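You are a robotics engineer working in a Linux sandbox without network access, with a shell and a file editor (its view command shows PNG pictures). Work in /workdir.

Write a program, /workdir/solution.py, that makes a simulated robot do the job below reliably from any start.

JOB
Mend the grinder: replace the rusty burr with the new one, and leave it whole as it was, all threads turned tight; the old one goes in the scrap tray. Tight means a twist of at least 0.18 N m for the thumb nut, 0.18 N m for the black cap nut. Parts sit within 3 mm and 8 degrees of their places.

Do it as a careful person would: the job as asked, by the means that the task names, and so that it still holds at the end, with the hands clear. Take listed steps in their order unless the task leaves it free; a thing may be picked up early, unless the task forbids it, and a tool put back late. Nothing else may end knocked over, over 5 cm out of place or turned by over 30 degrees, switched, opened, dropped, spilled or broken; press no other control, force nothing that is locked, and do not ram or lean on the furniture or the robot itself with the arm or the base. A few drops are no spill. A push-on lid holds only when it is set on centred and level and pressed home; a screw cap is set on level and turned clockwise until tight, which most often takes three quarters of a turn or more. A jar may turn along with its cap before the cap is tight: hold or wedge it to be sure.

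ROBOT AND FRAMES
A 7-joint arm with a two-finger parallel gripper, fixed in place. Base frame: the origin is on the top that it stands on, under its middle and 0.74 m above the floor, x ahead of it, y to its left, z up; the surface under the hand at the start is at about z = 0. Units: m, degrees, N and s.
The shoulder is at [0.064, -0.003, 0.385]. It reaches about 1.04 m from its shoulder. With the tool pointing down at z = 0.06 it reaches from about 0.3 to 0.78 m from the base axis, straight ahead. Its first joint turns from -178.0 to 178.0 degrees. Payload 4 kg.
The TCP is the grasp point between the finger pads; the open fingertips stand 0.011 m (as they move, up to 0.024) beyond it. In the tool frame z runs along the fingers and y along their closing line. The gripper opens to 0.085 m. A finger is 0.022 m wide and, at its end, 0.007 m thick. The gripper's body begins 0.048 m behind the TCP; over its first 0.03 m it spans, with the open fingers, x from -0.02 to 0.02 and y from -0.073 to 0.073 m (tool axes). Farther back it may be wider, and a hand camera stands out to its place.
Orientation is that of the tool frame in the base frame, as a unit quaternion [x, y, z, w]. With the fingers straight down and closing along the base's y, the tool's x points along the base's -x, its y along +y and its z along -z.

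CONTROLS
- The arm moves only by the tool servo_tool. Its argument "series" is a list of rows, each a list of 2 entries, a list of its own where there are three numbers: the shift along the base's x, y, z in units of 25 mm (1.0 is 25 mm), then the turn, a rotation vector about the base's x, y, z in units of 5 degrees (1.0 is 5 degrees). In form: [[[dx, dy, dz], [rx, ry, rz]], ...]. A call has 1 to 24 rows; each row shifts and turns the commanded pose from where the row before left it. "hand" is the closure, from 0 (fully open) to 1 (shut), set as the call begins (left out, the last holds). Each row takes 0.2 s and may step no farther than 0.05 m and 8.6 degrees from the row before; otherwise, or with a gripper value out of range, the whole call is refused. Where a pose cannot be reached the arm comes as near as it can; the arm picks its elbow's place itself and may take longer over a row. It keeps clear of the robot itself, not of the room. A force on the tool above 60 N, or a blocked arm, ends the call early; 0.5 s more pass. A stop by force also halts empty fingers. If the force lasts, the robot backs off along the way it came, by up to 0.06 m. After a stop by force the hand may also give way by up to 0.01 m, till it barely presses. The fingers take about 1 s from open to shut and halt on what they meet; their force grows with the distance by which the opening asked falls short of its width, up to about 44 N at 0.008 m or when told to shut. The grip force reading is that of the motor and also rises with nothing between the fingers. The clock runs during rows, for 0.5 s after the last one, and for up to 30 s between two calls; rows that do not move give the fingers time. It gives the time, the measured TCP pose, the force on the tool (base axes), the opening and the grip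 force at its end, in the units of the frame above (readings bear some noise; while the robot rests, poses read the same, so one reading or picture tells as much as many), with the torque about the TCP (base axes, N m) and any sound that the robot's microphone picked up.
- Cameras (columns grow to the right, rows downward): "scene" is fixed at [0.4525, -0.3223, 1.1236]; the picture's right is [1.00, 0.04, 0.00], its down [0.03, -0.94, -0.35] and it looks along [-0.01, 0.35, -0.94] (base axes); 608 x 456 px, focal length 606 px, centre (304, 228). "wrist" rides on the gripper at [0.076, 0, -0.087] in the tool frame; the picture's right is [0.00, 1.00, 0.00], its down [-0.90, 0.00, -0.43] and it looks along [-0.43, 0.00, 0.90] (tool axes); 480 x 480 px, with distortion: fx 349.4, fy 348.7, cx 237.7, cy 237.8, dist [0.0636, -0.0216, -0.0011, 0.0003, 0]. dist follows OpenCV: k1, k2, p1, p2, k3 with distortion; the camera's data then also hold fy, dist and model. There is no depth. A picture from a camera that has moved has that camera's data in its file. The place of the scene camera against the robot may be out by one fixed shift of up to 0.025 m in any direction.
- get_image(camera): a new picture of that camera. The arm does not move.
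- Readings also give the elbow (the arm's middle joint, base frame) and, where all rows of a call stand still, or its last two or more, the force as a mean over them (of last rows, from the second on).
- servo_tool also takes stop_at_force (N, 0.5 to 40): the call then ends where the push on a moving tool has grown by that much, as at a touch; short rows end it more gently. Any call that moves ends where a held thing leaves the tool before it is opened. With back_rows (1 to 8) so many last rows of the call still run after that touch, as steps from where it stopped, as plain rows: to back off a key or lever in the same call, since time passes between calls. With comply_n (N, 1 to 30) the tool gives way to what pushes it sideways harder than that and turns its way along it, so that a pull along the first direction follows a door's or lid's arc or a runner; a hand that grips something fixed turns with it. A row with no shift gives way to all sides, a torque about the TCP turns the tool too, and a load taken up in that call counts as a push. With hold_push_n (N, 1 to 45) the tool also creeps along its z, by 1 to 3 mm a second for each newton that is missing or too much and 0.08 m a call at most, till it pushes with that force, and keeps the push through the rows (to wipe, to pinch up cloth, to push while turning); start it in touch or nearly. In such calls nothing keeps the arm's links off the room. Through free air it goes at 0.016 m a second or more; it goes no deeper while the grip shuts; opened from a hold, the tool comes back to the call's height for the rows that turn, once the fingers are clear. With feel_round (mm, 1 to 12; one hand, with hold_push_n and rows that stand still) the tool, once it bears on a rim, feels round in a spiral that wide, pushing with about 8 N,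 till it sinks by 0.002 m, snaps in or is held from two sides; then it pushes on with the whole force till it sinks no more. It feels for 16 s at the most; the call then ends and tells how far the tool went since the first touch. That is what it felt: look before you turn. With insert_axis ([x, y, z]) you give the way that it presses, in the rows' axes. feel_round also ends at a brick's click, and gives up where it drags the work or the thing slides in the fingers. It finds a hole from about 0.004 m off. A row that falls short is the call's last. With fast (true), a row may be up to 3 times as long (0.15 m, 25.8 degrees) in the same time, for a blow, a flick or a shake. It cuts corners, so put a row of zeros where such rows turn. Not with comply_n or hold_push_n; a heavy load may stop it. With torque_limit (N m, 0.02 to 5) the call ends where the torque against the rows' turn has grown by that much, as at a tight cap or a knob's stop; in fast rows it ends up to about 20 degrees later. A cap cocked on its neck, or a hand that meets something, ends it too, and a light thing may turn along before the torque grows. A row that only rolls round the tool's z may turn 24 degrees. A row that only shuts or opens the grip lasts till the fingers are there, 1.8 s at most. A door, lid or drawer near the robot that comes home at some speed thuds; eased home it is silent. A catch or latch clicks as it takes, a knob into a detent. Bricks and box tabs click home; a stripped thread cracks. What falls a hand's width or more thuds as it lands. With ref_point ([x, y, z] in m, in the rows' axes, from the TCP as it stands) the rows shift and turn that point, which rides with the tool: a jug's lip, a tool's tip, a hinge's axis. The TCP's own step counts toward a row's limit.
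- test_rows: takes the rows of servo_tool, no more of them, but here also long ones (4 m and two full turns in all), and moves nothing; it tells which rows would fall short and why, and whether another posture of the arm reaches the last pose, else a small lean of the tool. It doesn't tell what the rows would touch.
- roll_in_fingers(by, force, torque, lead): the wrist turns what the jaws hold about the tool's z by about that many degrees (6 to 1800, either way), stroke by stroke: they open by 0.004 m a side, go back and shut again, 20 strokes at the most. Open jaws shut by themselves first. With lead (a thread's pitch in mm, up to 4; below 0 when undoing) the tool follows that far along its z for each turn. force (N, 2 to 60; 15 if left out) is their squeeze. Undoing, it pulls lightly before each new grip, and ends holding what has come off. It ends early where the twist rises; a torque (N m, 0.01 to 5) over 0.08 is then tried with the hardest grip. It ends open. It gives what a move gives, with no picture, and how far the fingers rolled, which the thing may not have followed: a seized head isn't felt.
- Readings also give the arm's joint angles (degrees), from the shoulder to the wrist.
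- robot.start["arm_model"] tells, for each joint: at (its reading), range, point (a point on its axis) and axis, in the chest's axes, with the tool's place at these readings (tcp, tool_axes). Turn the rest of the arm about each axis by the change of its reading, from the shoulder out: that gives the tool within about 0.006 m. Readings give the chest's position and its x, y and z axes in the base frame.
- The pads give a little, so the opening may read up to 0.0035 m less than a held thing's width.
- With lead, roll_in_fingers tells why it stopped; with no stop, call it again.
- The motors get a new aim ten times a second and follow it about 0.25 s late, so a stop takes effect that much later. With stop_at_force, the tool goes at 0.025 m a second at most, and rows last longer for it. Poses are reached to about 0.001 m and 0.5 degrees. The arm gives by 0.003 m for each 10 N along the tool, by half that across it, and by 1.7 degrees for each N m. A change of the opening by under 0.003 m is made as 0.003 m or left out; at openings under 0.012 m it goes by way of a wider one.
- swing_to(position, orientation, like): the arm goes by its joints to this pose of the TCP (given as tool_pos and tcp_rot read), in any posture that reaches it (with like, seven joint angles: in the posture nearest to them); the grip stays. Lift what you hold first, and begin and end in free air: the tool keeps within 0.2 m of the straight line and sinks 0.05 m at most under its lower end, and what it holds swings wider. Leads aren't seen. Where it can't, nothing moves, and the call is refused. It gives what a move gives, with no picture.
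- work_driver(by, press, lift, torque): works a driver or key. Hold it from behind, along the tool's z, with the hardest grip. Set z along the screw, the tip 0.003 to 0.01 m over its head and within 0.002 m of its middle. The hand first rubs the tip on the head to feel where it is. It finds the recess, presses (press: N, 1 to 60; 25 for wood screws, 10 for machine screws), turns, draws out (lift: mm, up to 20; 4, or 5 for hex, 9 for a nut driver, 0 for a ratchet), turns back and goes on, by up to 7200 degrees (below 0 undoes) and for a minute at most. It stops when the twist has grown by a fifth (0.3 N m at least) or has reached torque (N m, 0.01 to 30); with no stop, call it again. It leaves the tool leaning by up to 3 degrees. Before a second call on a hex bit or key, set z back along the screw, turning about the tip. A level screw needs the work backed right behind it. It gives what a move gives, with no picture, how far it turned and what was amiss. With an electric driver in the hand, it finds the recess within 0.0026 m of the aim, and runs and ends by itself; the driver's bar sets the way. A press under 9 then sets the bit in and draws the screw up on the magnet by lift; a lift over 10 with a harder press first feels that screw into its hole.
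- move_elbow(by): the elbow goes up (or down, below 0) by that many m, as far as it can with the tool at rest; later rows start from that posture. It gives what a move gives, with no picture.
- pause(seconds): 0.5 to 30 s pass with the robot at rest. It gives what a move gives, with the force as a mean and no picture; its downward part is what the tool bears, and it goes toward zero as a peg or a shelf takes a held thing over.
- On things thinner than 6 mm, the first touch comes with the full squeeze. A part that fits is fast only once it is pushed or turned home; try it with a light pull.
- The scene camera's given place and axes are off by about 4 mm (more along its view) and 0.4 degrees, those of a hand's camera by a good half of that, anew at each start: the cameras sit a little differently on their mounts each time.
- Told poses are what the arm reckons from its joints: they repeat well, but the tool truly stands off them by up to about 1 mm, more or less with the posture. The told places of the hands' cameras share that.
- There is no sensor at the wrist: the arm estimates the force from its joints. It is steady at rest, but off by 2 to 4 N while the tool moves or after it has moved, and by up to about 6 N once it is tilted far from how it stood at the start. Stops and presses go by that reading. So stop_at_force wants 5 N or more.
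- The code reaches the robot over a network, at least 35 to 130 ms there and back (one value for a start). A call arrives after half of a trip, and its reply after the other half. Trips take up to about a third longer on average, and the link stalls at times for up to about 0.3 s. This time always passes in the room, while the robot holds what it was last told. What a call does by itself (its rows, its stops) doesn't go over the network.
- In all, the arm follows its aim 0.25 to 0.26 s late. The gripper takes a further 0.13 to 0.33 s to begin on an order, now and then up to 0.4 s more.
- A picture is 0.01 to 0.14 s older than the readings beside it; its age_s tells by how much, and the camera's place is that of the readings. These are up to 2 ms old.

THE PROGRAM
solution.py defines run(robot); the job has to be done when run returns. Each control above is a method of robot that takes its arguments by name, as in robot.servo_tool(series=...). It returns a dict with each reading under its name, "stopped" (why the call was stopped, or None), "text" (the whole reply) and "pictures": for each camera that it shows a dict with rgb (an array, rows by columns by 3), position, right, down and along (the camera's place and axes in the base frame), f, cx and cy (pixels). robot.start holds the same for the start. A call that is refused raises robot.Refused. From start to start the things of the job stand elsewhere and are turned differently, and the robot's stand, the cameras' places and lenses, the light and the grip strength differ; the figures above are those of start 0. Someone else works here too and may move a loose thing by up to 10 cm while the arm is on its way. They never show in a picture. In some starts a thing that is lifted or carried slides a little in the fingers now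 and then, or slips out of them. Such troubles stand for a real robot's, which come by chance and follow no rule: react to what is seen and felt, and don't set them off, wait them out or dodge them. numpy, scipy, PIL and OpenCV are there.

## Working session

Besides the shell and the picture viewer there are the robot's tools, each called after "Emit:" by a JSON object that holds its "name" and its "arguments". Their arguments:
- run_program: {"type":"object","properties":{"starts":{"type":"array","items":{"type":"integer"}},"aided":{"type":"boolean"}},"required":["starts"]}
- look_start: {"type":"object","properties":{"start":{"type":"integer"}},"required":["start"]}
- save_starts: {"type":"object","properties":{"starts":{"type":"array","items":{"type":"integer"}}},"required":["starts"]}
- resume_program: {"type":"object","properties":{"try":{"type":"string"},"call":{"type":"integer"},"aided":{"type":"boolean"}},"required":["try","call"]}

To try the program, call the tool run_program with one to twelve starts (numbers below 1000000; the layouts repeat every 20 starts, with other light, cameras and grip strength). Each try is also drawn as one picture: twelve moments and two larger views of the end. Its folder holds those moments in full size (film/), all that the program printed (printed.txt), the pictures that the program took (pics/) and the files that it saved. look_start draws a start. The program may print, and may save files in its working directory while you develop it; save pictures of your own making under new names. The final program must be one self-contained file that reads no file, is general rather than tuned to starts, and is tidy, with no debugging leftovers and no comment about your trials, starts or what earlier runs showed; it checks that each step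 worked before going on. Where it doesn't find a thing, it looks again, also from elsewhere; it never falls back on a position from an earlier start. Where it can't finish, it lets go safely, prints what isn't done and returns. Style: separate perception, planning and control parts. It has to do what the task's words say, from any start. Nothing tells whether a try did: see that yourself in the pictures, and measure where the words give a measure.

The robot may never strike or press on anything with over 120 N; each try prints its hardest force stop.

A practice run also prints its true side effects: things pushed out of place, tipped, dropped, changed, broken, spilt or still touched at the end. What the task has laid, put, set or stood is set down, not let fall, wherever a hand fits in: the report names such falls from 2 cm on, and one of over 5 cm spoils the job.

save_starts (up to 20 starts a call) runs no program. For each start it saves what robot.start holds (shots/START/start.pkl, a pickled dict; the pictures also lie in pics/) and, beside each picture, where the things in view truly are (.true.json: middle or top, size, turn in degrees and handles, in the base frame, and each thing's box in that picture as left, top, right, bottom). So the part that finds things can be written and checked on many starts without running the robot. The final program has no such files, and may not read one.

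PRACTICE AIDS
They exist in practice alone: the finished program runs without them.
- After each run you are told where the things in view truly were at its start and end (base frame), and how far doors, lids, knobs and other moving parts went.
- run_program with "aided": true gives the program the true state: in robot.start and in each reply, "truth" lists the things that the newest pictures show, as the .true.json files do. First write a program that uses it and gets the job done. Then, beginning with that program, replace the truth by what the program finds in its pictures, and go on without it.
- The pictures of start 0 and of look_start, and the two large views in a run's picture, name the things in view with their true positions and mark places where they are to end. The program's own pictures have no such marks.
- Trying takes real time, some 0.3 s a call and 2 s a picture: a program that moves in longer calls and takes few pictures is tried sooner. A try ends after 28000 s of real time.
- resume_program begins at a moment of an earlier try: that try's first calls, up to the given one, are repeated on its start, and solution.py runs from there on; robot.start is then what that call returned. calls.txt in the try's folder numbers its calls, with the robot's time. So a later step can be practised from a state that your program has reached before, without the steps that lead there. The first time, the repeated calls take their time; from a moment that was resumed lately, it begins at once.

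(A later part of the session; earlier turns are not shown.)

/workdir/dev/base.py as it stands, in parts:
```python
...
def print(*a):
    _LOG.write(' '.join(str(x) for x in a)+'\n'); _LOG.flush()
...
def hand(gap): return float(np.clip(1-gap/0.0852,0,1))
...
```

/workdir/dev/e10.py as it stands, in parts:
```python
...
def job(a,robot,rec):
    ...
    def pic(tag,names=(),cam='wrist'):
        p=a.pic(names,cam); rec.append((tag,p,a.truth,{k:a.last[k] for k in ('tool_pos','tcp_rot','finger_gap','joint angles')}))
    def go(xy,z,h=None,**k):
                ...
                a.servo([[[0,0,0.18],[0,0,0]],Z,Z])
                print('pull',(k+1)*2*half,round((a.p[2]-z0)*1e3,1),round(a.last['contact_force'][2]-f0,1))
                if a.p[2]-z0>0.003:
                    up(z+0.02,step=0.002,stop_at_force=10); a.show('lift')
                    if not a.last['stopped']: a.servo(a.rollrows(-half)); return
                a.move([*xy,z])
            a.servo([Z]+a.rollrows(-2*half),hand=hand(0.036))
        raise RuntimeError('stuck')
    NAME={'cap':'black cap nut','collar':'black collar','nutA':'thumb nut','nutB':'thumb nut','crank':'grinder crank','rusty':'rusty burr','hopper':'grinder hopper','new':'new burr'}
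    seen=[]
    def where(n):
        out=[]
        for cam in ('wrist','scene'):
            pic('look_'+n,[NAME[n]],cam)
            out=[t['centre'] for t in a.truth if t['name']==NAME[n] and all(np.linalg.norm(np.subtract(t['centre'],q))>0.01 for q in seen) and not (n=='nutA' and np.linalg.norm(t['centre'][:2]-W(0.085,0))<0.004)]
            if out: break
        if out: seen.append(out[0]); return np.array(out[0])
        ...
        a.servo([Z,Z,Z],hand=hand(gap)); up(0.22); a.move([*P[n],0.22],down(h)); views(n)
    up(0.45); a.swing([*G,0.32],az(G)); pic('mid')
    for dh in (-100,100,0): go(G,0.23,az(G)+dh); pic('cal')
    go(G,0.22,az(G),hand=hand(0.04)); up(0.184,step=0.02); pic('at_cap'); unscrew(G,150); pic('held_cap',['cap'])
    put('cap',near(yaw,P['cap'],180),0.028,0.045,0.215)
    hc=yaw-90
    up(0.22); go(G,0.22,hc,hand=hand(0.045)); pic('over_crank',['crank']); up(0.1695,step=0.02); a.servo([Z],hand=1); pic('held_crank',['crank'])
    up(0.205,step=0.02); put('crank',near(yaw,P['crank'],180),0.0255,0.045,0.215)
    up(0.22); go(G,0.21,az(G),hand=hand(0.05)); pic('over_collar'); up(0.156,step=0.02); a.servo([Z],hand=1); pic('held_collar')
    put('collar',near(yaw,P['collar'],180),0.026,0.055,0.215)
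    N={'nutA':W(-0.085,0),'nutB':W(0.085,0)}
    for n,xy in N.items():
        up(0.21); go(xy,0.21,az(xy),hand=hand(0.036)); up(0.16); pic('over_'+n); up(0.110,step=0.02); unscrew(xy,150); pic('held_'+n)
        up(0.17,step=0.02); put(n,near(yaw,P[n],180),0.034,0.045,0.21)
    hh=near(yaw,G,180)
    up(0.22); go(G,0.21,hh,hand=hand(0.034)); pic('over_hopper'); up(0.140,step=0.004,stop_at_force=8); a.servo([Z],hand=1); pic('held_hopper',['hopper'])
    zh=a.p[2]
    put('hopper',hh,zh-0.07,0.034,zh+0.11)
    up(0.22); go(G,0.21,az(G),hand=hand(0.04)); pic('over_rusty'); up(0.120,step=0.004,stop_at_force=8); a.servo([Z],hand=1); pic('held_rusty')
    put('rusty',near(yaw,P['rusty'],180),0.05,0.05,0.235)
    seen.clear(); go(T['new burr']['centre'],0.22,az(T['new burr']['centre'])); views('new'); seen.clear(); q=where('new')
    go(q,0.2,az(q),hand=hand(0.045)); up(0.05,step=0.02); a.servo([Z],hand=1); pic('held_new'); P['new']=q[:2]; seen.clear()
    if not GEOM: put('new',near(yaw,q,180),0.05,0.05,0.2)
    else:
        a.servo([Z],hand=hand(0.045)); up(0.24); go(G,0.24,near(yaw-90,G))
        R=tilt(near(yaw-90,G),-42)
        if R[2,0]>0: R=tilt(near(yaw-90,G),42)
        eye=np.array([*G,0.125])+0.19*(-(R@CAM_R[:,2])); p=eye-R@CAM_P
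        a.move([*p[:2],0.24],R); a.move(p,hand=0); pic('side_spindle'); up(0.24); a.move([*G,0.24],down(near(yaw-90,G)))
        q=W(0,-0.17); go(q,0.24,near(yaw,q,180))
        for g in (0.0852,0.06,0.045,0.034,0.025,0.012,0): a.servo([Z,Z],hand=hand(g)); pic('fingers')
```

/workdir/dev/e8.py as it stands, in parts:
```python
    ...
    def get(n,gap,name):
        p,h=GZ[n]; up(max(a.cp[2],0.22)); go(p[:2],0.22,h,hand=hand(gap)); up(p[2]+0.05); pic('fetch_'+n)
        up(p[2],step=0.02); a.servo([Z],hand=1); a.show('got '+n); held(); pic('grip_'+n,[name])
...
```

```bash
mkdir -p /workdir/src && cd /workdir && cat > src/a_geometry.py <<'E'
"""Replace the rusty burr of a hand grinder.

The file has four parts: geometry (shapes of the things and of the hand), perception
(finding those shapes in pictures), planning (grasps, parking places and paths) and
control (arm motions and the steps of the job). Lengths are in m and angles in degrees;
a pose is a 4 x 4 matrix in the base frame.
"""
import math
from dataclasses import dataclass

import cv2
import numpy as np
from scipy import ndimage
from scipy.spatial import ConvexHull
from scipy.spatial.transform import Rotation


# ======================================================================================
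# Geometry
# ======================================================================================

UP = np.array([0.0, 0.0, 1.0])


def unit(vector):
    return vector / np.maximum(np.linalg.norm(vector, axis=-1, keepdims=True), 1e-12)


def wrap(angle, period=360.0):
    return (angle + period / 2) % period - period / 2


def shift(x=0.0, y=0.0, z=0.0):
    pose = np.eye(4)
    pose[:3, 3] = x, y, z
    return pose


def turn(x=0.0, y=0.0, z=0.0):
    """Pose of a rotation vector."""
    pose = np.eye(4)
    pose[:3, :3] = Rotation.from_rotvec([x, y, z], degrees=True).as_matrix()
    return pose


def inverse(pose):
    return np.linalg.inv(pose)


def apply(pose, points):
    return np.asarray(points, float) @ pose[:3, :3].T + pose[:3, 3]


def placed_at(pose, position):
    """The same orientation at another position."""
    pose = pose.copy()
    pose[:3, 3] = position
    return pose


def yaw_of(pose):
    return math.degrees(math.atan2(pose[0, 1] * -1, pose[1, 1]))


def tilt_of(pose):
    return math.degrees(math.acos(np.clip(pose[2, 2], -1, 1)))


def turn_between(start, end):
    """Rotation vector, in base axes, that takes one orientation to another."""
    return Rotation.from_matrix(end[:3, :3] @ start[:3, :3].T).as_rotvec(degrees=True)


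def circle(radius, z, x=0.0, y=0.0, sides=32):
    angles = np.arange(sides) * 2 * np.pi / sides
    return np.column_stack([x + radius * np.cos(angles), y + radius * np.sin(angles), np.full(sides, z)])


def rectangle(half_x, half_y, z, x=0.0, y=0.0):
    return np.array([[x + i * half_x, y + j * half_y, z] for i, j in ((1, 1), (-1, 1), (-1, -1), (1, -1))])


class Solid:
    """A convex body."""

    def __init__(self, *corners):
        self.corners = np.vstack(corners)
        self.hull = ConvexHull(self.corners)
        self.planes = np.unique(self.hull.equations.round(7), axis=0)

    def edges(self):
        """Each edge as its two ends and the normals of the two faces that meet there."""
        normals = self.hull.equations[:, :3]
        for i, (face, neighbours) in enumerate(zip(self.hull.simplices, self.hull.neighbors)):
            for k, j in enumerate(neighbours):
                if j > i and normals[i] @ normals[j] < 0.9999:
                    yield (*self.corners[np.delete(face, k)], normals[i], normals[j])

    def contains(self, points, skin=0.0003):
        return (points @ self.planes[:, :3].T + self.planes[:, 3]).max(axis=1) < -skin

    def hides(self, points, eye, skin=0.0003):
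        """Whether the body lies between each point and the eye."""
        outside = points @ self.planes[:, :3].T + self.planes[:, 3] + skin
        rate = (eye - points) @ self.planes[:, :3].T
        crossing = -outside / np.where(np.abs(rate) < 1e-12, 1e-12, rate)
        enter = np.where(rate < 0, crossing, 0.0).max(axis=1)
        leave = np.where(rate >= 0, crossing, 1.0).min(axis=1)
        return np.maximum(enter, 0.0) < leave


def box(half_x, half_y, bottom, top, x=0.0, y=0.0):
    return Solid(rectangle(half_x, half_y, bottom, x, y), rectangle(half_x, half_y, top, x, y))


def lathe(*profile, x=0.0, y=0.0):
    """A round body from (radius, height) pairs."""
    return Solid(*(circle(radius, z, x, y) for radius, z in profile))


class Shape:
    """Convex solids and flat loops (holes, rims), with points sampled along all their edges.

    A loop runs anticlockwise when seen from the side on which it is visible.
    """

    def __init__(self, solids, loops=(), spacing=0.002):
        self.solids = solids
        self.corners = np.vstack([solid.corners for solid in solids])
        self.centre = (self.corners.min(axis=0) + self.corners.max(axis=0)) / 2
        edges = [(*edge, False) for solid in solids for edge in solid.edges()]
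        for loop in loops:
            normal = unit(np.cross(loop[1] - loop[0], loop[2] - loop[1]))
            edges += [(a, b, normal, normal, True) for a, b in zip(loop, np.roll(loop, 1, axis=0))]
        samples = []
        for a, b, left, right, drawn in edges:
            length = np.linalg.norm(b - a)
            count = max(1, round(length / spacing))
            for step in (np.arange(count) + 0.5) / count:
                samples.append([*(a + step * (b - a)), *(b - a) / count, *left, *right, drawn or left @ right < 0.5])
        samples = np.array(samples)
        samples = samples[~np.any([solid.contains(samples[:, :3]) for solid in solids], axis=0)]
        self.points, self.spans, self.left, self.right = np.split(samples[:, :12], 4, axis=1)
        self.sharp = samples[:, 12] > 0

    def hides(self, points, eye):
        return np.any([solid.hides(points, eye) for solid in self.solids], axis=0)

    def visible_edges(self, eye):
        """Sample points that an eye sees as outline or crease, with the stretch each stands for."""
        sight = unit(eye - self.points)
        left, right = (sight * self.left).sum(axis=1), (sight * self.right).sum(axis=1)
        shown = ((left > 0) != (right > 0)) | (self.sharp & (np.minimum(left, right) > 0.1))
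        points, spans = self.points[shown], self.spans[shown]
        seen = ~self.hides(points, eye)
        return points[seen], spans[seen]
E
cat > dev/lib0.py <<'E'
exec(open('/workdir/src/a_geometry.py').read())
import pickle
class View:
    def __init__(s,p,corr=np.eye(4),gap=None):
        s.rgb=p['rgb']; s.K=np.array([[p['f'],0,p['cx']],[0,p.get('fy',p['f']),p['cy']],[0,0,1]]); s.dist=np.array(p.get('dist',np.zeros(5)),float)
        T=np.eye(4); T[:3,:3]=Rotation.from_matrix(np.column_stack([p['right'],p['down'],p['along']])).as_matrix(); T[:3,3]=p['position']
        s.told=T; s.pose=T@corr
        s.smooth=cv2.GaussianBlur(np.log(s.rgb.astype(np.float32)+25),(0,0),0.7)
    def pix(s,c):
        x,y=c[:,0]/c[:,2],c[:,1]/c[:,2]; k1,k2,p1,p2,k3=s.dist; r=np.minimum(x*x+y*y,1.5); g=1+r*(k1+r*(k2+r*k3))
        return np.column_stack([(x*g+2*p1*x*y+p2*(r+2*x*x))*s.K[0,0]+s.K[0,2],(y*g+p1*(r+2*y*y)+2*p2*x*y)*s.K[1,1]+s.K[1,2]])+OFFS
    def project(s,P): return s.pix(apply(inverse(s.pose),P))
OFFS=np.array([0.0,0.0])
def draw(im,view,shape,pose,sc,org,col=(0,255,0),occl=()):
    pts,sp=shape.visible_edges(apply(inverse(pose),view.pose[:3,3]))
    P=apply(pose,pts); keep=np.ones(len(P),bool)
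    for sh,ps in occl: keep&=~sh.hides(apply(inverse(ps),P),apply(inverse(ps),view.pose[:3,3]))
    for q in view.project(P[keep]):
        u=((q+0.5-org)*sc-0.5)
        if np.all(np.abs(u)<1e4): cv2.circle(im,(int(round(u[0])),int(round(u[1]))),1,col,-1)
def crop(view,centre,half,sc):
    org=np.round(np.array(centre)-half).astype(int)
    M=np.array([[sc,0,(0.5-org[0])*sc-0.5],[0,sc,(0.5-org[1])*sc-0.5]],float)
    return cv2.warpAffine(np.ascontiguousarray(view.rgb[:,:,::-1]),M,(int(2*half*sc),)*2,flags=cv2.INTER_CUBIC),org
def sheet(ims,cols,out):
    h=max(i.shape[0] for i in ims); w=max(i.shape[1] for i in ims); rows=(len(ims)+cols-1)//cols
    M=np.zeros((rows*h,cols*w,3),np.uint8)
    for k,i in enumerate(ims): M[k//cols*h:k//cols*h+i.shape[0],k%cols*w:k%cols*w+i.shape[1]]=i
    cv2.imwrite(out,M)
def load(f): return pickle.load(open(f'/workdir/runs/{f}/rec.pkl','rb'))
MOUNT=np.eye(4); MOUNT[:3,:3]=Rotation.from_matrix(np.column_stack([[0,1,0],[-0.9023,0,-0.431],[-0.431,0,0.9023]])).as_matrix(); MOUNT[:3,3]=[0.0756,0.0002,-0.0865]
E
cat > dev/t1.py <<'E'
exec(open('/workdir/dev/lib0.py').read())
def hand_shape(gap):
    tip=0.0245-0.0135*(gap/0.0852)**2.6; g=gap/2; S=[]
    for s in (1,-1):
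        S.append(box(0.011,0.0035,tip-0.038,tip,0,s*(g+0.0035)))
        S.append(Solid(rectangle(0.008,0.003,tip-0.010,0,s*(g+0.009)),rectangle(0.0135,0.008,tip-0.040,0,s*(g+0.009))))
        S.append(Solid(rectangle(0.0195,0.008,tip-0.042,0,s*(g+0.009)),rectangle(0.0195,0.008,-0.062,0,s*0.016)))
        S.append(Solid(rectangle(0.0135,0.008,tip-0.045,0,s*(g+0.02)),rectangle(0.0135,0.012,-0.05,0,s*(0.052+0.2*g))))
    return Shape(S)
rec=load('011_start36'); ims=[]
for i in (68,69,70,72,73,74):
    tag,p,tr,st=rec[i]; v=View(p); im,org=crop(v,(240,240),240,1.15)
    draw(im,v,hand_shape(st['finger_gap']),v.pose@inverse(MOUNT),1.15,org); ims.append(im[230:])
sheet(ims,3,'/workdir/v/a.png')
E
python dev/t1.py
```

```text
(no output)
```

View /workdir/v/a.png

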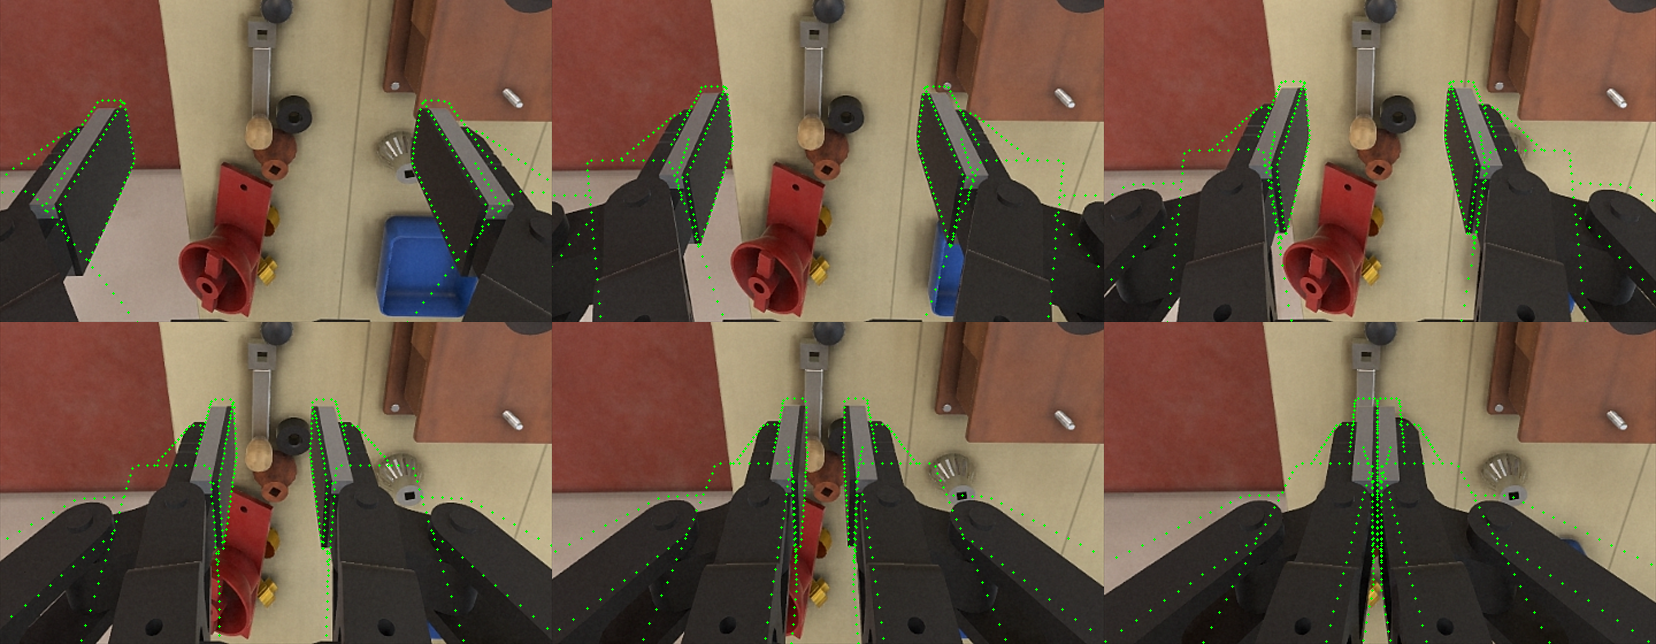

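```bash
cd /workdir && cat >> dev/lib0.py <<'E'
def hand_shape(gap):
    tip=0.0245-0.0135*(gap/0.0852)**2.6; g=gap/2; S=[]
    for s in (1,-1):
        S.append(box(0.011,0.0035,tip-0.038,tip,0,s*(g+0.0035)))
        S.append(Solid(rectangle(0.008,0.003,tip-0.010,0,s*(g+0.009)),rectangle(0.0135,0.008,tip-0.040,0,s*(g+0.009))))
        S.append(Solid(rectangle(0.015,0.008,tip-0.042,0,s*(g+0.009)),rectangle(0.0195,0.008,-0.062,0,s*0.016)))
        S.append(Solid(rectangle(0.0135,0.008,tip-0.045,0,s*(g+0.02)),rectangle(0.0135,0.012,-0.05,0,s*(0.052+0.2*g))))
    return Shape(S,spacing=1)
from functools import lru_cache
hand_c=lru_cache(None)(lambda g: hand_shape(g))
class V2(View):
    def __init__(s,p,corr=np.eye(4),gap=None):
        View.__init__(s,p,corr); s.smooth=cv2.GaussianBlur(s.rgb.astype(np.float32),(0,0),0.7)
        s.hand=None if gap is None else hand_c(round(gap,3))
    def match(s,shape,T,reach):
        pts,sp=shape.visible_edges(inverse(T)[:3,3])
        c=apply(T,pts); px=s.pix(c)
        ok=(c[:,2]>0.02)&(px>reach+3).all(1)&(px<np.array(s.rgb.shape[1::-1])-reach-4).all(1)
        if s.hand is not None: ok&=~s.hand.hides(apply(MOUNT,c),MOUNT[:3,3])
        pts,sp,px=pts[ok],sp[ok],px[ok]
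        if not len(pts): return pts,px,px,np.zeros(0),np.zeros(0)
        t=s.pix(apply(T,pts+sp))-px; L=np.linalg.norm(t,axis=1); n=unit(t)[:,::-1]*[1,-1]
        off=np.arange(-reach-1,reach+1.01,0.5)
        grid=(px[:,None]+off[None,:,None]*n[:,None]).astype(np.float32)
        prof=cv2.remap(s.smooth,grid[...,0],grid[...,1],cv2.INTER_LINEAR)
        g=np.linalg.norm(prof[:,2:]-prof[:,:-2],axis=2); rel=g/(prof[:,1:-1].mean(2)+30)
        a,b,c=g[:,:-2],g[:,1:-1],g[:,2:]; off=off[2:-2]; rel=rel[:,1:-1]
        q=rel**2/(rel**2+0.08**2)*((b>=a)&(b>c))
        k=(q*np.exp(-0.5*(off/reach)**2)).argmax(1); i=np.arange(len(k))
        d=off[k]+0.25*np.clip((a-c)[i,k]/np.minimum((a-2*b+c)[i,k],-1e-6),-1,1)
        return pts,px+d[:,None]*n,n,q[i,k],L
def fit_edges(shape,views,place,spread,reaches=(6,4,3,2,2),x=None):
    spread=np.array(spread,float); x=np.zeros(len(spread)) if x is None else x/np.maximum(spread,1e-12)
    for reach in reaches:
        M=[v.match(shape,place(x*spread,v),reach) for v in views]
        res=lambda x: np.concatenate([((v.pix(apply(place(x*spread,v),m[0]))-m[1])*m[2]).sum(1) for v,m in zip(views,M)])
        q=np.concatenate([m[3] for m in M]); L=np.concatenate([m[4] for m in M]); r0=res(x)
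        J=np.column_stack([(res(x+1e-3*e)-r0)/1e-3 for e in np.eye(len(x))]); dx=np.zeros(len(x))
        for sc in (reach,reach/2,reach/4):
            w=q*L/2.5/(1+((r0+J@dx)/sc)**2)
            dx=-np.linalg.solve(J.T@(w[:,None]*J)+np.eye(len(x)),J.T@(w*r0)+x)
        x=x+dx
    r=r0+J@dx
    return x*spread,float((q*L*np.exp(-0.5*(r/0.8)**2)).sum()/max(L.sum(),1e-9))
def score(shape,v,T,sig=0.8):
    p,f,n,q,L=v.match(shape,T,2.5)
    if not len(p): return 0,0
    r=((v.pix(apply(T,p))-f)*n).sum(1); return (q*L*np.exp(-0.5*(r/sig)**2)).sum(),L.sum()
def delta(x): return shift(*x[:3])@turn(*x[3:6])
def moved(solids,T): return [Solid(apply(T,s.corners)) for s in solids]
D=dict(foot_x=120,foot_y=70,foot_z=8,body_x=105,body_y=55,top_x=113,top_y=62,top_b=62,
 nut_r=13.1,nut_n=7.5,nut_h=8,nut_hole=3,cap_r=13,cap_h=16,cap_r2=11.3,cap_h2=19.3,cap_r3=6.5,cap_h3=21.4,col_r=17,col_hole=6.5,
 b_r0=19,b_r1=21.5,b_h1=4,b_n=12,b_h2=22,b_hole=4.5,hub=12,arm=8,arm_b=0,arm_t=10,arm_e=96,c_hole=4.5,k_r0=7,k_r1=12,k_h1=24,k_r2=11.5,k_h2=40,k_r3=7,
 h_y=30,h_r0=28,h_h0=24,h_r1=42,h_h1=54,h_in=39,h_br=7,h_bt=55,h_boss=13,h_bore=6.5,h_hole=4,stud=85,stud_t=88,t_x=65,t_y=50,t_in=3)
def parts(D):
    d=type('d',(),{k:v/1000 for k,v in D.items()})
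    P={}
    P['body']=([box(d.foot_x,d.foot_y,0,d.foot_z),box(d.body_x,d.body_y,d.foot_z,d.top_b),box(d.top_x,d.top_y,d.top_b,0.07),box(0.004,0.004,0.07,0.156),lathe((0.003,0.156),(0.003,0.166))]+[lathe((0.003,0.07),(0.003,d.stud_t),x=s*d.stud) for s in (1,-1)],[])
    P['nut']=([lathe((d.nut_n,0),(d.nut_n,d.nut_h)),lathe((d.nut_r,d.nut_h),(d.nut_r,0.022))],[circle(d.nut_hole,0.022,sides=12),circle(d.nut_hole,0,sides=12)[::-1]])
    P['cap']=([lathe((d.cap_r,0),(d.cap_r,d.cap_h),(d.cap_r2,d.cap_h2),(d.cap_r3,d.cap_h3),(0.001,0.022))],[circle(d.nut_hole,0,sides=12)[::-1]])
    P['collar']=([lathe((d.col_r,0),(d.col_r,0.014))],[circle(d.col_hole,0.014,sides=16),circle(d.col_hole,0,sides=16)[::-1]])
    P['burr']=([lathe((d.b_r0,0),(d.b_r1,d.b_h1),(d.b_n,d.b_h2)),lathe((d.b_n,d.b_h2),(d.b_n,0.036))],[rectangle(d.b_hole,d.b_hole,0.036),rectangle(d.b_hole,d.b_hole,0)[::-1]])
    P['crank']=([box(d.hub,d.hub,0,0.012),box(d.arm,(d.arm_e-d.hub)/2,d.arm_b,d.arm_t,0,(d.arm_e+d.hub)/2),lathe((d.k_r0,d.arm_t),(d.k_r1,d.k_h1),(d.k_r2,d.k_h2),(d.k_r3,0.048),y=0.088)],[rectangle(d.c_hole,d.c_hole,0.012),rectangle(d.c_hole,d.c_hole,0)[::-1]])
    P['hopper']=([box(0.1,d.h_y,0,0.006),lathe((d.h_r0,0.006),(d.h_r0,d.h_h0)),lathe((d.h_r0,d.h_h0),(d.h_r1,d.h_h1)),lathe((d.h_boss,d.h_h1),(d.h_boss,0.06))],
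       [circle(d.h_in,d.h_h1),circle(d.h_bore,0.06,sides=16),rectangle(d.h_in,d.h_br,max(d.h_bt,d.h_h1))]+[circle(d.h_hole,0.006,x=s*d.stud,sides=12) for s in (1,-1)])
    P['tray']=([box(d.t_x,d.t_y,0,0.03)],[rectangle(d.t_x-d.t_in,d.t_y-d.t_in,0.03)])
    return P
def assembly(D,names=('hopper','nutA','nutB','collar','crank','cap')):
    P=parts(D); S=list(P['body'][0]); Lp=[]
    seat={'burr':shift(z=.07),'hopper':shift(z=.07),'nutA':shift(-D['stud']/1e3,0,.076),'nutB':shift(D['stud']/1e3,0,.076),'collar':shift(z=.13),'crank':shift(z=.144),'cap':shift(z=.156)}
    for n in names:
        s,l=P[n.rstrip('AB')]; S+=moved(s,seat[n]); Lp+=[apply(seat[n],q) for q in l]
    return Shape(S,Lp,0.003)
def gpose(rec):
    for r in rec:
        for t in r[2]:
            if t['name']=='grinder hopper': return shift(*t['centre'][:2])@turn(z=t['yaw'])
RUNS=['009_start9','011_start29','011_start36','011_start22','011_start27','011_start31','011_start33','011_start35']+[f'008_start{s}' for s in (0,1,3,5,8,13,14)]
E
cat > dev/t2.py <<'E'
exec(open('/workdir/dev/lib0.py').read())
import time
np.set_printoptions(precision=2,suppress=True,linewidth=150)
A=assembly(D); print(len(A.points))
for f in RUNS:
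    rec=load(f); G=gpose(rec); t=time.time()
    views=[V2(r[1],gap=r[3]['finger_gap']) for r in rec if r[0] in('mid','cal')]
    place=lambda x,v: inverse(v.told@delta(x[6:]))@G@delta(x[:6])
    x,s=fit_edges(A,views,place,[.005,.005,.001,0,0,2,.003,.003,.003,.3,.3,.3],(8,6,4,3,2,2))
    print(f,x*([1e3]*3+[1]*3+[1e3]*3+[1]*3),round(s,2),round(time.time()-t,1))
    if f=='011_start36':
        ims=[]
        for v in views[1:3]:
            v.pose=v.told@delta(x[6:]); im,org=crop(v,(240,185),200,2.2); draw(im,v,A,G@delta(x[:6]),2.2,org); ims.append(im)
        sheet(ims,2,'/workdir/v/a.png')
E
python dev/t2.py
```

```text
5470
009_start9 [ 0.36  0.44 -0.29  0.    0.   -0.02 -0.48  0.77 -4.08 -0.31 -0.05 -0.06] 0.41 0.4
011_start29 [-0.39 -0.91  0.03  0.    0.   -0.19  0.14  1.56  0.31 -0.32  0.08  0.04] 0.42 0.4
011_start36 [-0.37  0.73 -0.35  0.    0.   -0.05  0.44 -0.48 -2.97 -0.09 -0.07 -0.04] 0.49 0.4
011_start22 [ 0.84  2.22 -0.08  0.    0.   -0.   -0.28  2.41 -1.61 -0.19  0.04 -0.03] 0.47 0.5
011_start27 [-0.38  0.16  0.14  0.    0.   -0.21  2.24 -0.56  0.38 -0.22  0.26  0.12] 0.45 0.5
011_start31 [ 0.82  0.57 -0.39  0.    0.   -0.21 -2.31 -0.26 -4.8  -0.08 -0.02  0.05] 0.41 0.4
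011_start33 [-0.74  1.4  -0.21  0.    0.   -0.26 -0.47  0.35 -2.23 -0.07  0.07  0.03] 0.47 0.5
011_start35 [-0.12 -0.36 -0.15  0.    0.   -0.22 -0.38  0.93  0.13 -0.29  0.02  0.06] 0.44 0.4
008_start0 [-0.2  -0.62 -0.65  0.    0.    0.18 -2.59 -0.08 -4.27 -0.52 -0.11 -0.05] 0.45 0.4
008_start1 [-1.05  0.97  0.07  0.    0.   -0.11  0.78 -1.99  0.04 -0.26  0.03  0.  ] 0.45 0.5
008_start3 [-0.06  0.58 -0.51  0.    0.    0.17 -1.65 -0.24 -4.66 -0.64  0.33  0.14] 0.46 0.5
008_start5 [-0.49  0.38 -0.02  0.    0.    0.07  0.22 -1.44 -1.4  -0.29  0.23  0.14] 0.47 0.5
008_start8 [-0.64 -1.32 -0.05  0.    0.   -0.23  1.37  1.57  0.47 -0.3  -0.11 -0.06] 0.4 0.4
008_start13 [-0.28 -0.39 -0.47  0.    0.    0.01 -0.12 -2.43 -5.46 -0.34  0.15  0.12] 0.48 0.4
008_start14 [ 1.39  0.57 -0.15  0.    0.   -0.14 -0.2   1.31 -0.83 -0.41  0.2   0.1 ] 0.47 0.4
```

View /workdir/v/a.png

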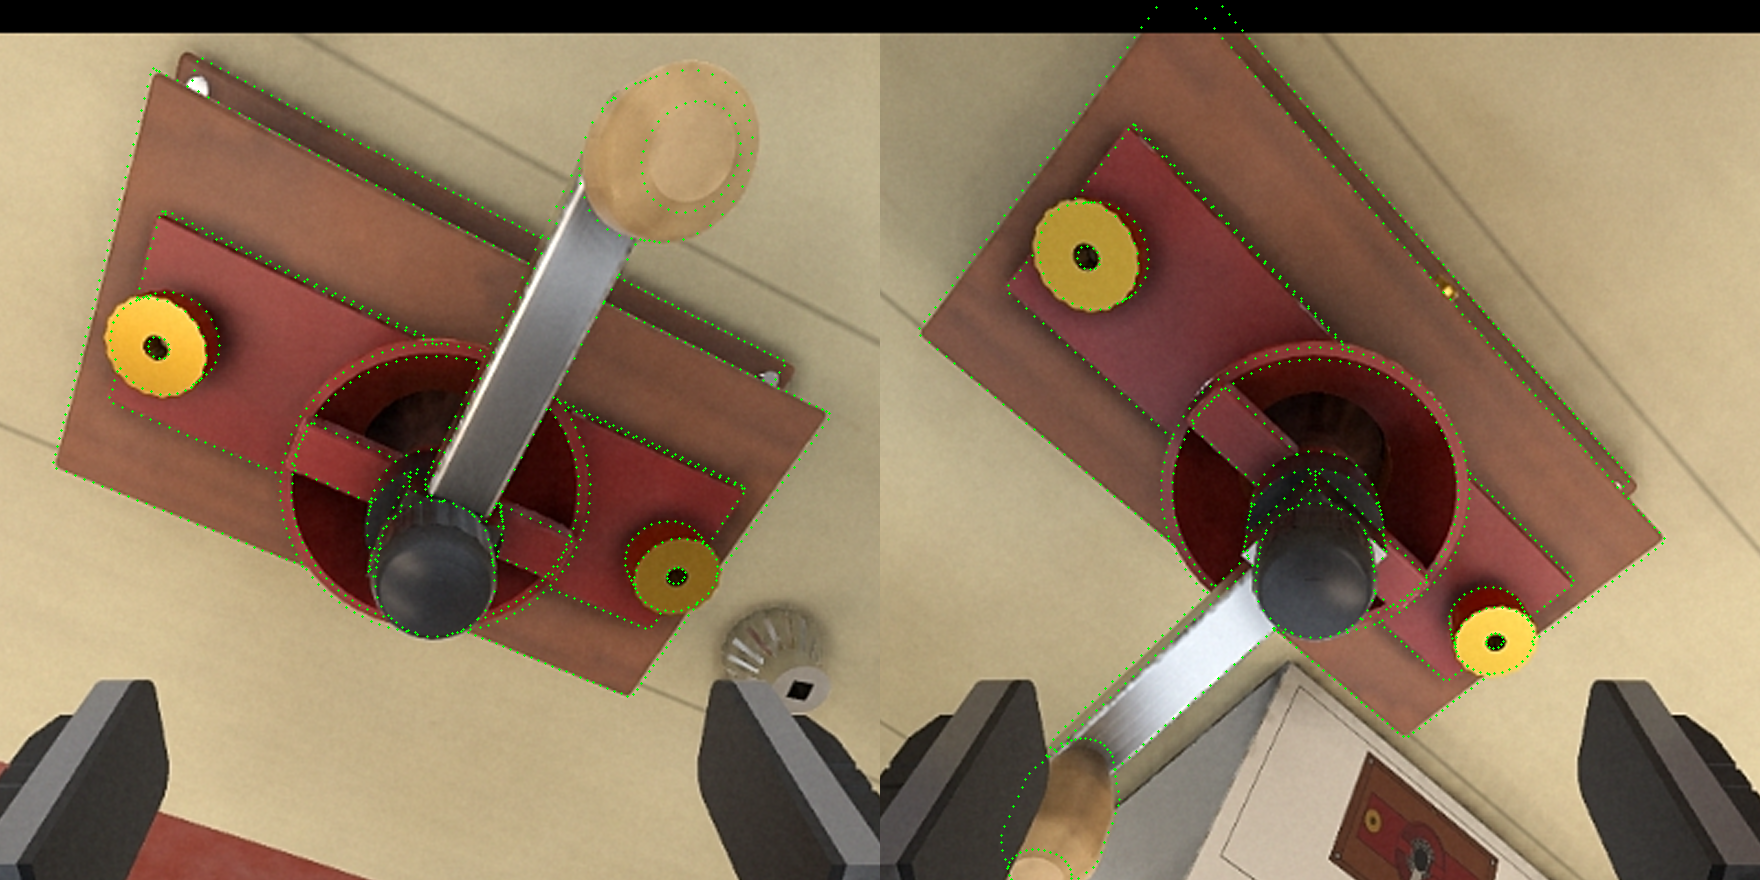

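```bash
cd /workdir && cat > dev/t3.py <<'E'
exec(open('/workdir/dev/lib0.py').read())
import time,sys,json
np.set_printoptions(precision=2,suppress=True,linewidth=150)
ALL=('hopper','nutA','nutB','collar','crank','cap')
STAGE={'mid':ALL,'cal':ALL,'over_collar':ALL[:4],'over_nutA':ALL[:3],'over_hopper':ALL[:1],'over_rusty':('burr',),'side_spindle':()}
NAME={'cap':('black cap nut',.011),'collar':('black collar',.007),'nut':('thumb nut',.011),'crank':('grinder crank',.024),'burr':('burr',.018),'hopper':('grinder hopper',.03),'tray':('scrap tray',.015)}
A=assembly(D); G_items=[]; P_items={k:[] for k in NAME}
for f in RUNS[:8]:
    rec=load(f); G=gpose(rec)
    views=[V2(r[1],gap=r[3]['finger_gap']) for r in rec if r[0] in('mid','cal')]
    x,s=fit_edges(A,views,lambda x,v: inverse(v.told@delta(x[6:]))@G@delta(x[:6]),[.005,.005,.001,0,0,2,.003,.003,.003,.3,.3,.3],(8,6,4,3,2,2))
    C=delta(x[6:]); off=shift(*(G[:3,:3]@x[:3]))
    for tag,p,tr,st in rec:
        if 'dist' not in p: continue
        v=None
        if tag in STAGE and (tag!='mid') and (f in RUNS[:5]):
            v=V2(p,C,st['finger_gap']); G_items.append([STAGE[tag],v,inverse(v.pose)@off@G])
        for k,(n,h) in NAME.items():
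            for t in tr:
                if n in t['name'] and t.get('tilt')==0 and 'centre' in t and (abs(t['centre'][2]-h)<0.0011 or (tag.startswith(('carry','hover')) and np.linalg.norm(np.subtract(t['centre'],st['tool_pos']))<0.06)):
                    v=v or V2(p,C,st['finger_gap'])
                    T=off@shift(*t['centre'])@turn(z=t['yaw']-(90 if k=='crank' else 0))@shift(0,-0.044*(k=='crank'),-h); T=inverse(v.pose)@T
                    c=apply(T,[[0,0,h]]); px=v.pix(c)[0]
                    if c[0,2]<(0.2 if k not in('tray','hopper','crank') else 0.28) and np.abs(px-240).max()<130 and px[1]<340: P_items[k].append([k,v,T])
print(len(G_items),{k:len(v) for k,v in P_items.items()})
def opt(items,build,keys,rounds=3):
    def shapes(D): return {k:build(D,k) for k in set(i[0] for i in items)}
    def refit(S,reaches):
        for it in items:
            c=shift(*S[it[0]].centre); T0=it[2]
            x,s=fit_edges(S[it[0]],[it[1]],lambda x,v:T0@c@delta(x)@inverse(c),[.002,.002,.001,.3,.3,2],reaches); it[2]=T0@c@delta(x)@inverse(c)
    def total(D):
        S=shapes(D); r=np.array([score(S[k],v,T,0.9) for k,v,T in items]); return r[:,0].sum()/r[:,1].sum()
    for rd in range(rounds):
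        refit(shapes(D),(4,3,2,2))
        st=(1.0,0.5,0.25)[rd]
        for k in keys:
            b=total(D)
            for sg in (1,-1):
                n=0
                while n<4:
                    s=total({**D,k:D[k]+sg*st})
                    if s>b+1e-4: b=s; D[k]+=sg*st; n+=1
                    else: break
                if n: break
        print(round(b,3),{k:D[k] for k in keys},flush=True)
if sys.argv[1]=='g':
    opt(G_items[::2],lambda D,k:assembly(D,k),'foot_x foot_y foot_z top_x top_y top_b h_y h_r1 h_h1 h_in h_br h_bt nut_r nut_h stud_t'.split())
else:
    for k,keys in dict(nut='nut_r nut_n nut_h nut_hole',cap='cap_r cap_h cap_r2 cap_h2 cap_r3 cap_h3',collar='col_r col_hole',burr='b_r0 b_r1 b_h1 b_n b_h2 b_hole',crank='hub arm arm_b arm_t arm_e c_hole k_r0 k_r1 k_h1 k_r2 k_h2 k_r3',hopper='h_y h_r0 h_h0 h_r1 h_h1 h_in h_br h_bt h_boss h_bore h_hole',tray='t_x t_y t_in').items():
        if P_items[k]: opt(P_items[k][:40],lambda D,k:Shape(*parts(D)[k]),keys.split())
E
(OMP_NUM_THREADS=1 python dev/t3.py g > /tmp/g.txt 2>&1 &); OMP_NUM_THREADS=1 timeout 550 python dev/t3.py p; cat /tmp/g.txt
```

```text
37 {'cap': 13, 'collar': 15, 'nut': 25, 'crank': 21, 'burr': 23, 'hopper': 15, 'tray': 8}
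0.606 {'nut_r': 13.1, 'nut_n': 7.5, 'nut_h': 8, 'nut_hole': 3}
0.641 {'nut_r': 13.1, 'nut_n': 7.5, 'nut_h': 8, 'nut_hole': 3.5}
0.668 {'nut_r': 13.1, 'nut_n': 7.5, 'nut_h': 8, 'nut_hole': 3.25}
0.741 {'cap_r': 13, 'cap_h': 16, 'cap_r2': 11.3, 'cap_h2': 19.3, 'cap_r3': 6.5, 'cap_h3': 21.4}
0.768 {'cap_r': 13, 'cap_h': 15.5, 'cap_r2': 11.3, 'cap_h2': 19.3, 'cap_r3': 6.5, 'cap_h3': 21.4}
0.779 {'cap_r': 13, 'cap_h': 15.0, 'cap_r2': 11.3, 'cap_h2': 19.3, 'cap_r3': 6.5, 'cap_h3': 21.4}
0.66 {'col_r': 17, 'col_hole': 7.5}
0.67 {'col_r': 17, 'col_hole': 7.5}
0.683 {'col_r': 17, 'col_hole': 7.75}
0.508 {'b_r0': 19, 'b_r1': 21.5, 'b_h1': 4, 'b_n': 12, 'b_h2': 22, 'b_hole': 4.5}
0.528 {'b_r0': 19, 'b_r1': 21.5, 'b_h1': 4, 'b_n': 12, 'b_h2': 22, 'b_hole': 4.5}
0.544 {'b_r0': 19, 'b_r1': 21.5, 'b_h1': 4, 'b_n': 12, 'b_h2': 22.25, 'b_hole': 4.25}
0.614 {'hub': 12, 'arm': 8, 'arm_b': 0, 'arm_t': 10, 'arm_e': 97.0, 'c_hole': 4.5, 'k_r0': 6.0, 'k_r1': 12, 'k_h1': 25.0, 'k_r2': 12.5, 'k_h2': 39.0, 'k_r3': 7}
0.635 {'hub': 12, 'arm': 7.5, 'arm_b': -0.5, 'arm_t': 10, 'arm_e': 98.0, 'c_hole': 4.5, 'k_r0': 6.0, 'k_r1': 12, 'k_h1': 25.0, 'k_r2': 12.5, 'k_h2': 39.0, 'k_r3': 6.5}
0.66 {'hub': 12, 'arm': 7.5, 'arm_b': -0.25, 'arm_t': 10, 'arm_e': 97.75, 'c_hole': 4.5, 'k_r0': 6.25, 'k_r1': 12, 'k_h1': 25.5, 'k_r2': 12.25, 'k_h2': 40.0, 'k_r3': 5.75}
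0.451 {'h_y': 30, 'h_r0': 25.0, 'h_h0': 24, 'h_r1': 42, 'h_h1': 54, 'h_in': 39, 'h_br': 7, 'h_bt': 59.0, 'h_boss': 13, 'h_bore': 6.5, 'h_hole': 4}
0.491 {'h_y': 30, 'h_r0': 25.0, 'h_h0': 24, 'h_r1': 42, 'h_h1': 54, 'h_in': 39, 'h_br': 7, 'h_bt': 59.0, 'h_boss': 13.5, 'h_bore': 6.5, 'h_hole': 4}
0.512 {'h_y': 30, 'h_r0': 25.0, 'h_h0': 24, 'h_r1': 42, 'h_h1': 54, 'h_in': 39, 'h_br': 7, 'h_bt': 59.25, 'h_boss': 13.75, 'h_bore': 6.5, 'h_hole': 4}
0.513 {'t_x': 65, 't_y': 50, 't_in': 3}
0.517 {'t_x': 65, 't_y': 50, 't_in': 3}
0.519 {'t_x': 65, 't_y': 50, 't_in': 3}
```

```bash
cd /workdir && sleep 45; cat /tmp/g.txt; cat > dev/t4.py <<'E'
src=open('/workdir/dev/t3.py').read().split("def opt(")[0]; exec(src)
D.update(nut_hole=3.25,cap_h=15,col_hole=7.75,b_hole=4.35,arm=7.5,arm_e=98,k_r0=6.25,k_h1=25.5,k_r2=12.25,k_r3=5.75,h_r0=25,h_boss=13.5,h_bt=56)
exec(sys.argv[2] if len(sys.argv)>2 else '')
ims=[]
for k in sys.argv[1].split(','):
    S=Shape(*parts(D)[k]); its=sorted(P_items[k],key=lambda it:abs(it[2][2,2]))
    big=k in('hopper','crank','tray')
    for it in ([its[0],its[1],its[len(its)//2],min(its,key=lambda it:it[2][2,3])] if not big else [its[0],min(its,key=lambda it:it[2][2,3]),its[-1]]):
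        c=shift(*S.centre); T0=it[2]; v=it[1]
        x,s=fit_edges(S,[v],lambda x,v:T0@c@delta(x)@inverse(c),[.002,.002,.0005,.3,.3,2],(4,3,2,2)); T=T0@c@delta(x)@inverse(c)
        cc=apply(T,[S.centre]); half=int(350*np.ptp(S.corners,axis=0).max()/cc[0,2]*(0.85 if not big else 0.6)); sc=(200 if not big else 290)/half
        im,org=crop(v,v.pix(cc)[0],half,sc); im=np.clip(255*(im/255.)**0.7,0,255).astype(np.uint8); draw(im,v,S,v.pose@T,sc,org); ims.append(im)
sheet(ims,3 if big else 4,'/workdir/v/a.png')
E
python dev/t4.py nut,cap,collar,burr
```

```text
37 {'cap': 13, 'collar': 15, 'nut': 25, 'crank': 21, 'burr': 23, 'hopper': 15, 'tray': 8}
0.539 {'foot_x': 119.0, 'foot_y': 70, 'foot_z': 9.0, 'top_x': 113, 'top_y': 62, 'top_b': 62, 'h_y': 29.0, 'h_r1': 42, 'h_h1': 53.0, 'h_in': 39, 'h_br': 8.0, 'h_bt': 54.0, 'nut_r': 13.1, 'nut_h': 9.0, 'stud_t': 88}
0.583 {'foot_x': 119.0, 'foot_y': 70, 'foot_z': 10.5, 'top_x': 112.5, 'top_y': 62, 'top_b': 63.0, 'h_y': 29.0, 'h_r1': 42, 'h_h1': 52.0, 'h_in': 39, 'h_br': 8.0, 'h_bt': 54.0, 'nut_r': 13.6, 'nut_h': 10.0, 'stud_t': 88}
37 {'cap': 13, 'collar': 15, 'nut': 25, 'crank': 21, 'burr': 23, 'hopper': 15, 'tray': 8}
```

View /workdir/v/a.png

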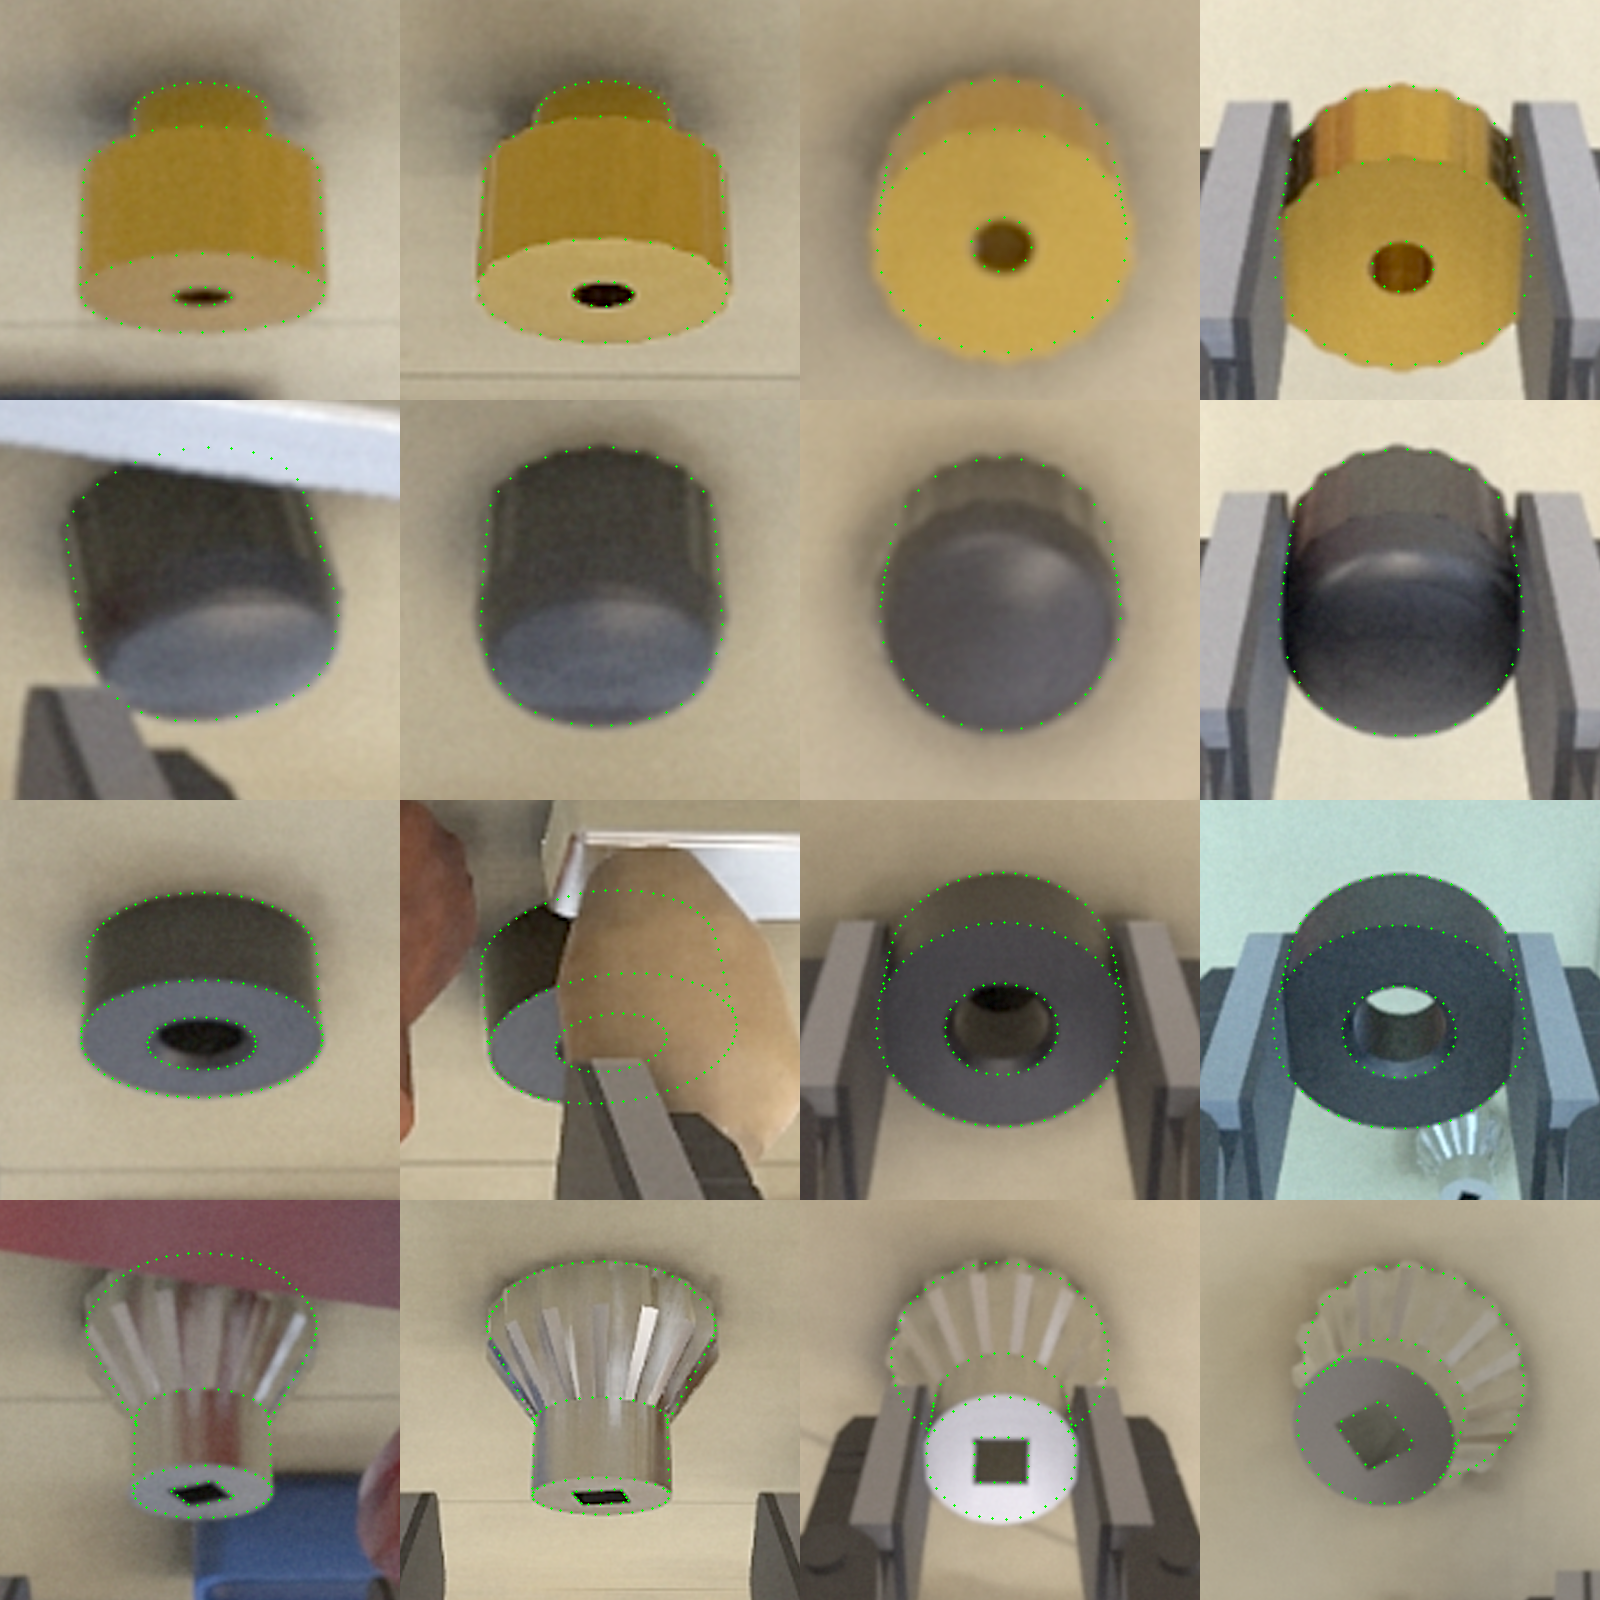

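```bash
cd /workdir && cat /tmp/g.txt | tail -1; python dev/t4.py crank,hopper,tray "D.update(h_y=29,h_h1=52,h_br=8,h_bt=54,h_r1=42)"
```

```text
0.617 {'foot_x': 119.0, 'foot_y': 70, 'foot_z': 10.5, 'top_x': 112.25, 'top_y': 62, 'top_b': 63.25, 'h_y': 29.0, 'h_r1': 42.25, 'h_h1': 51.5, 'h_in': 39, 'h_br': 7.75, 'h_bt': 53.75, 'nut_r': 13.85, 'nut_h': 10.5, 'stud_t': 88}
37 {'cap': 13, 'collar': 15, 'nut': 25, 'crank': 21, 'burr': 23, 'hopper': 15, 'tray': 8}
```

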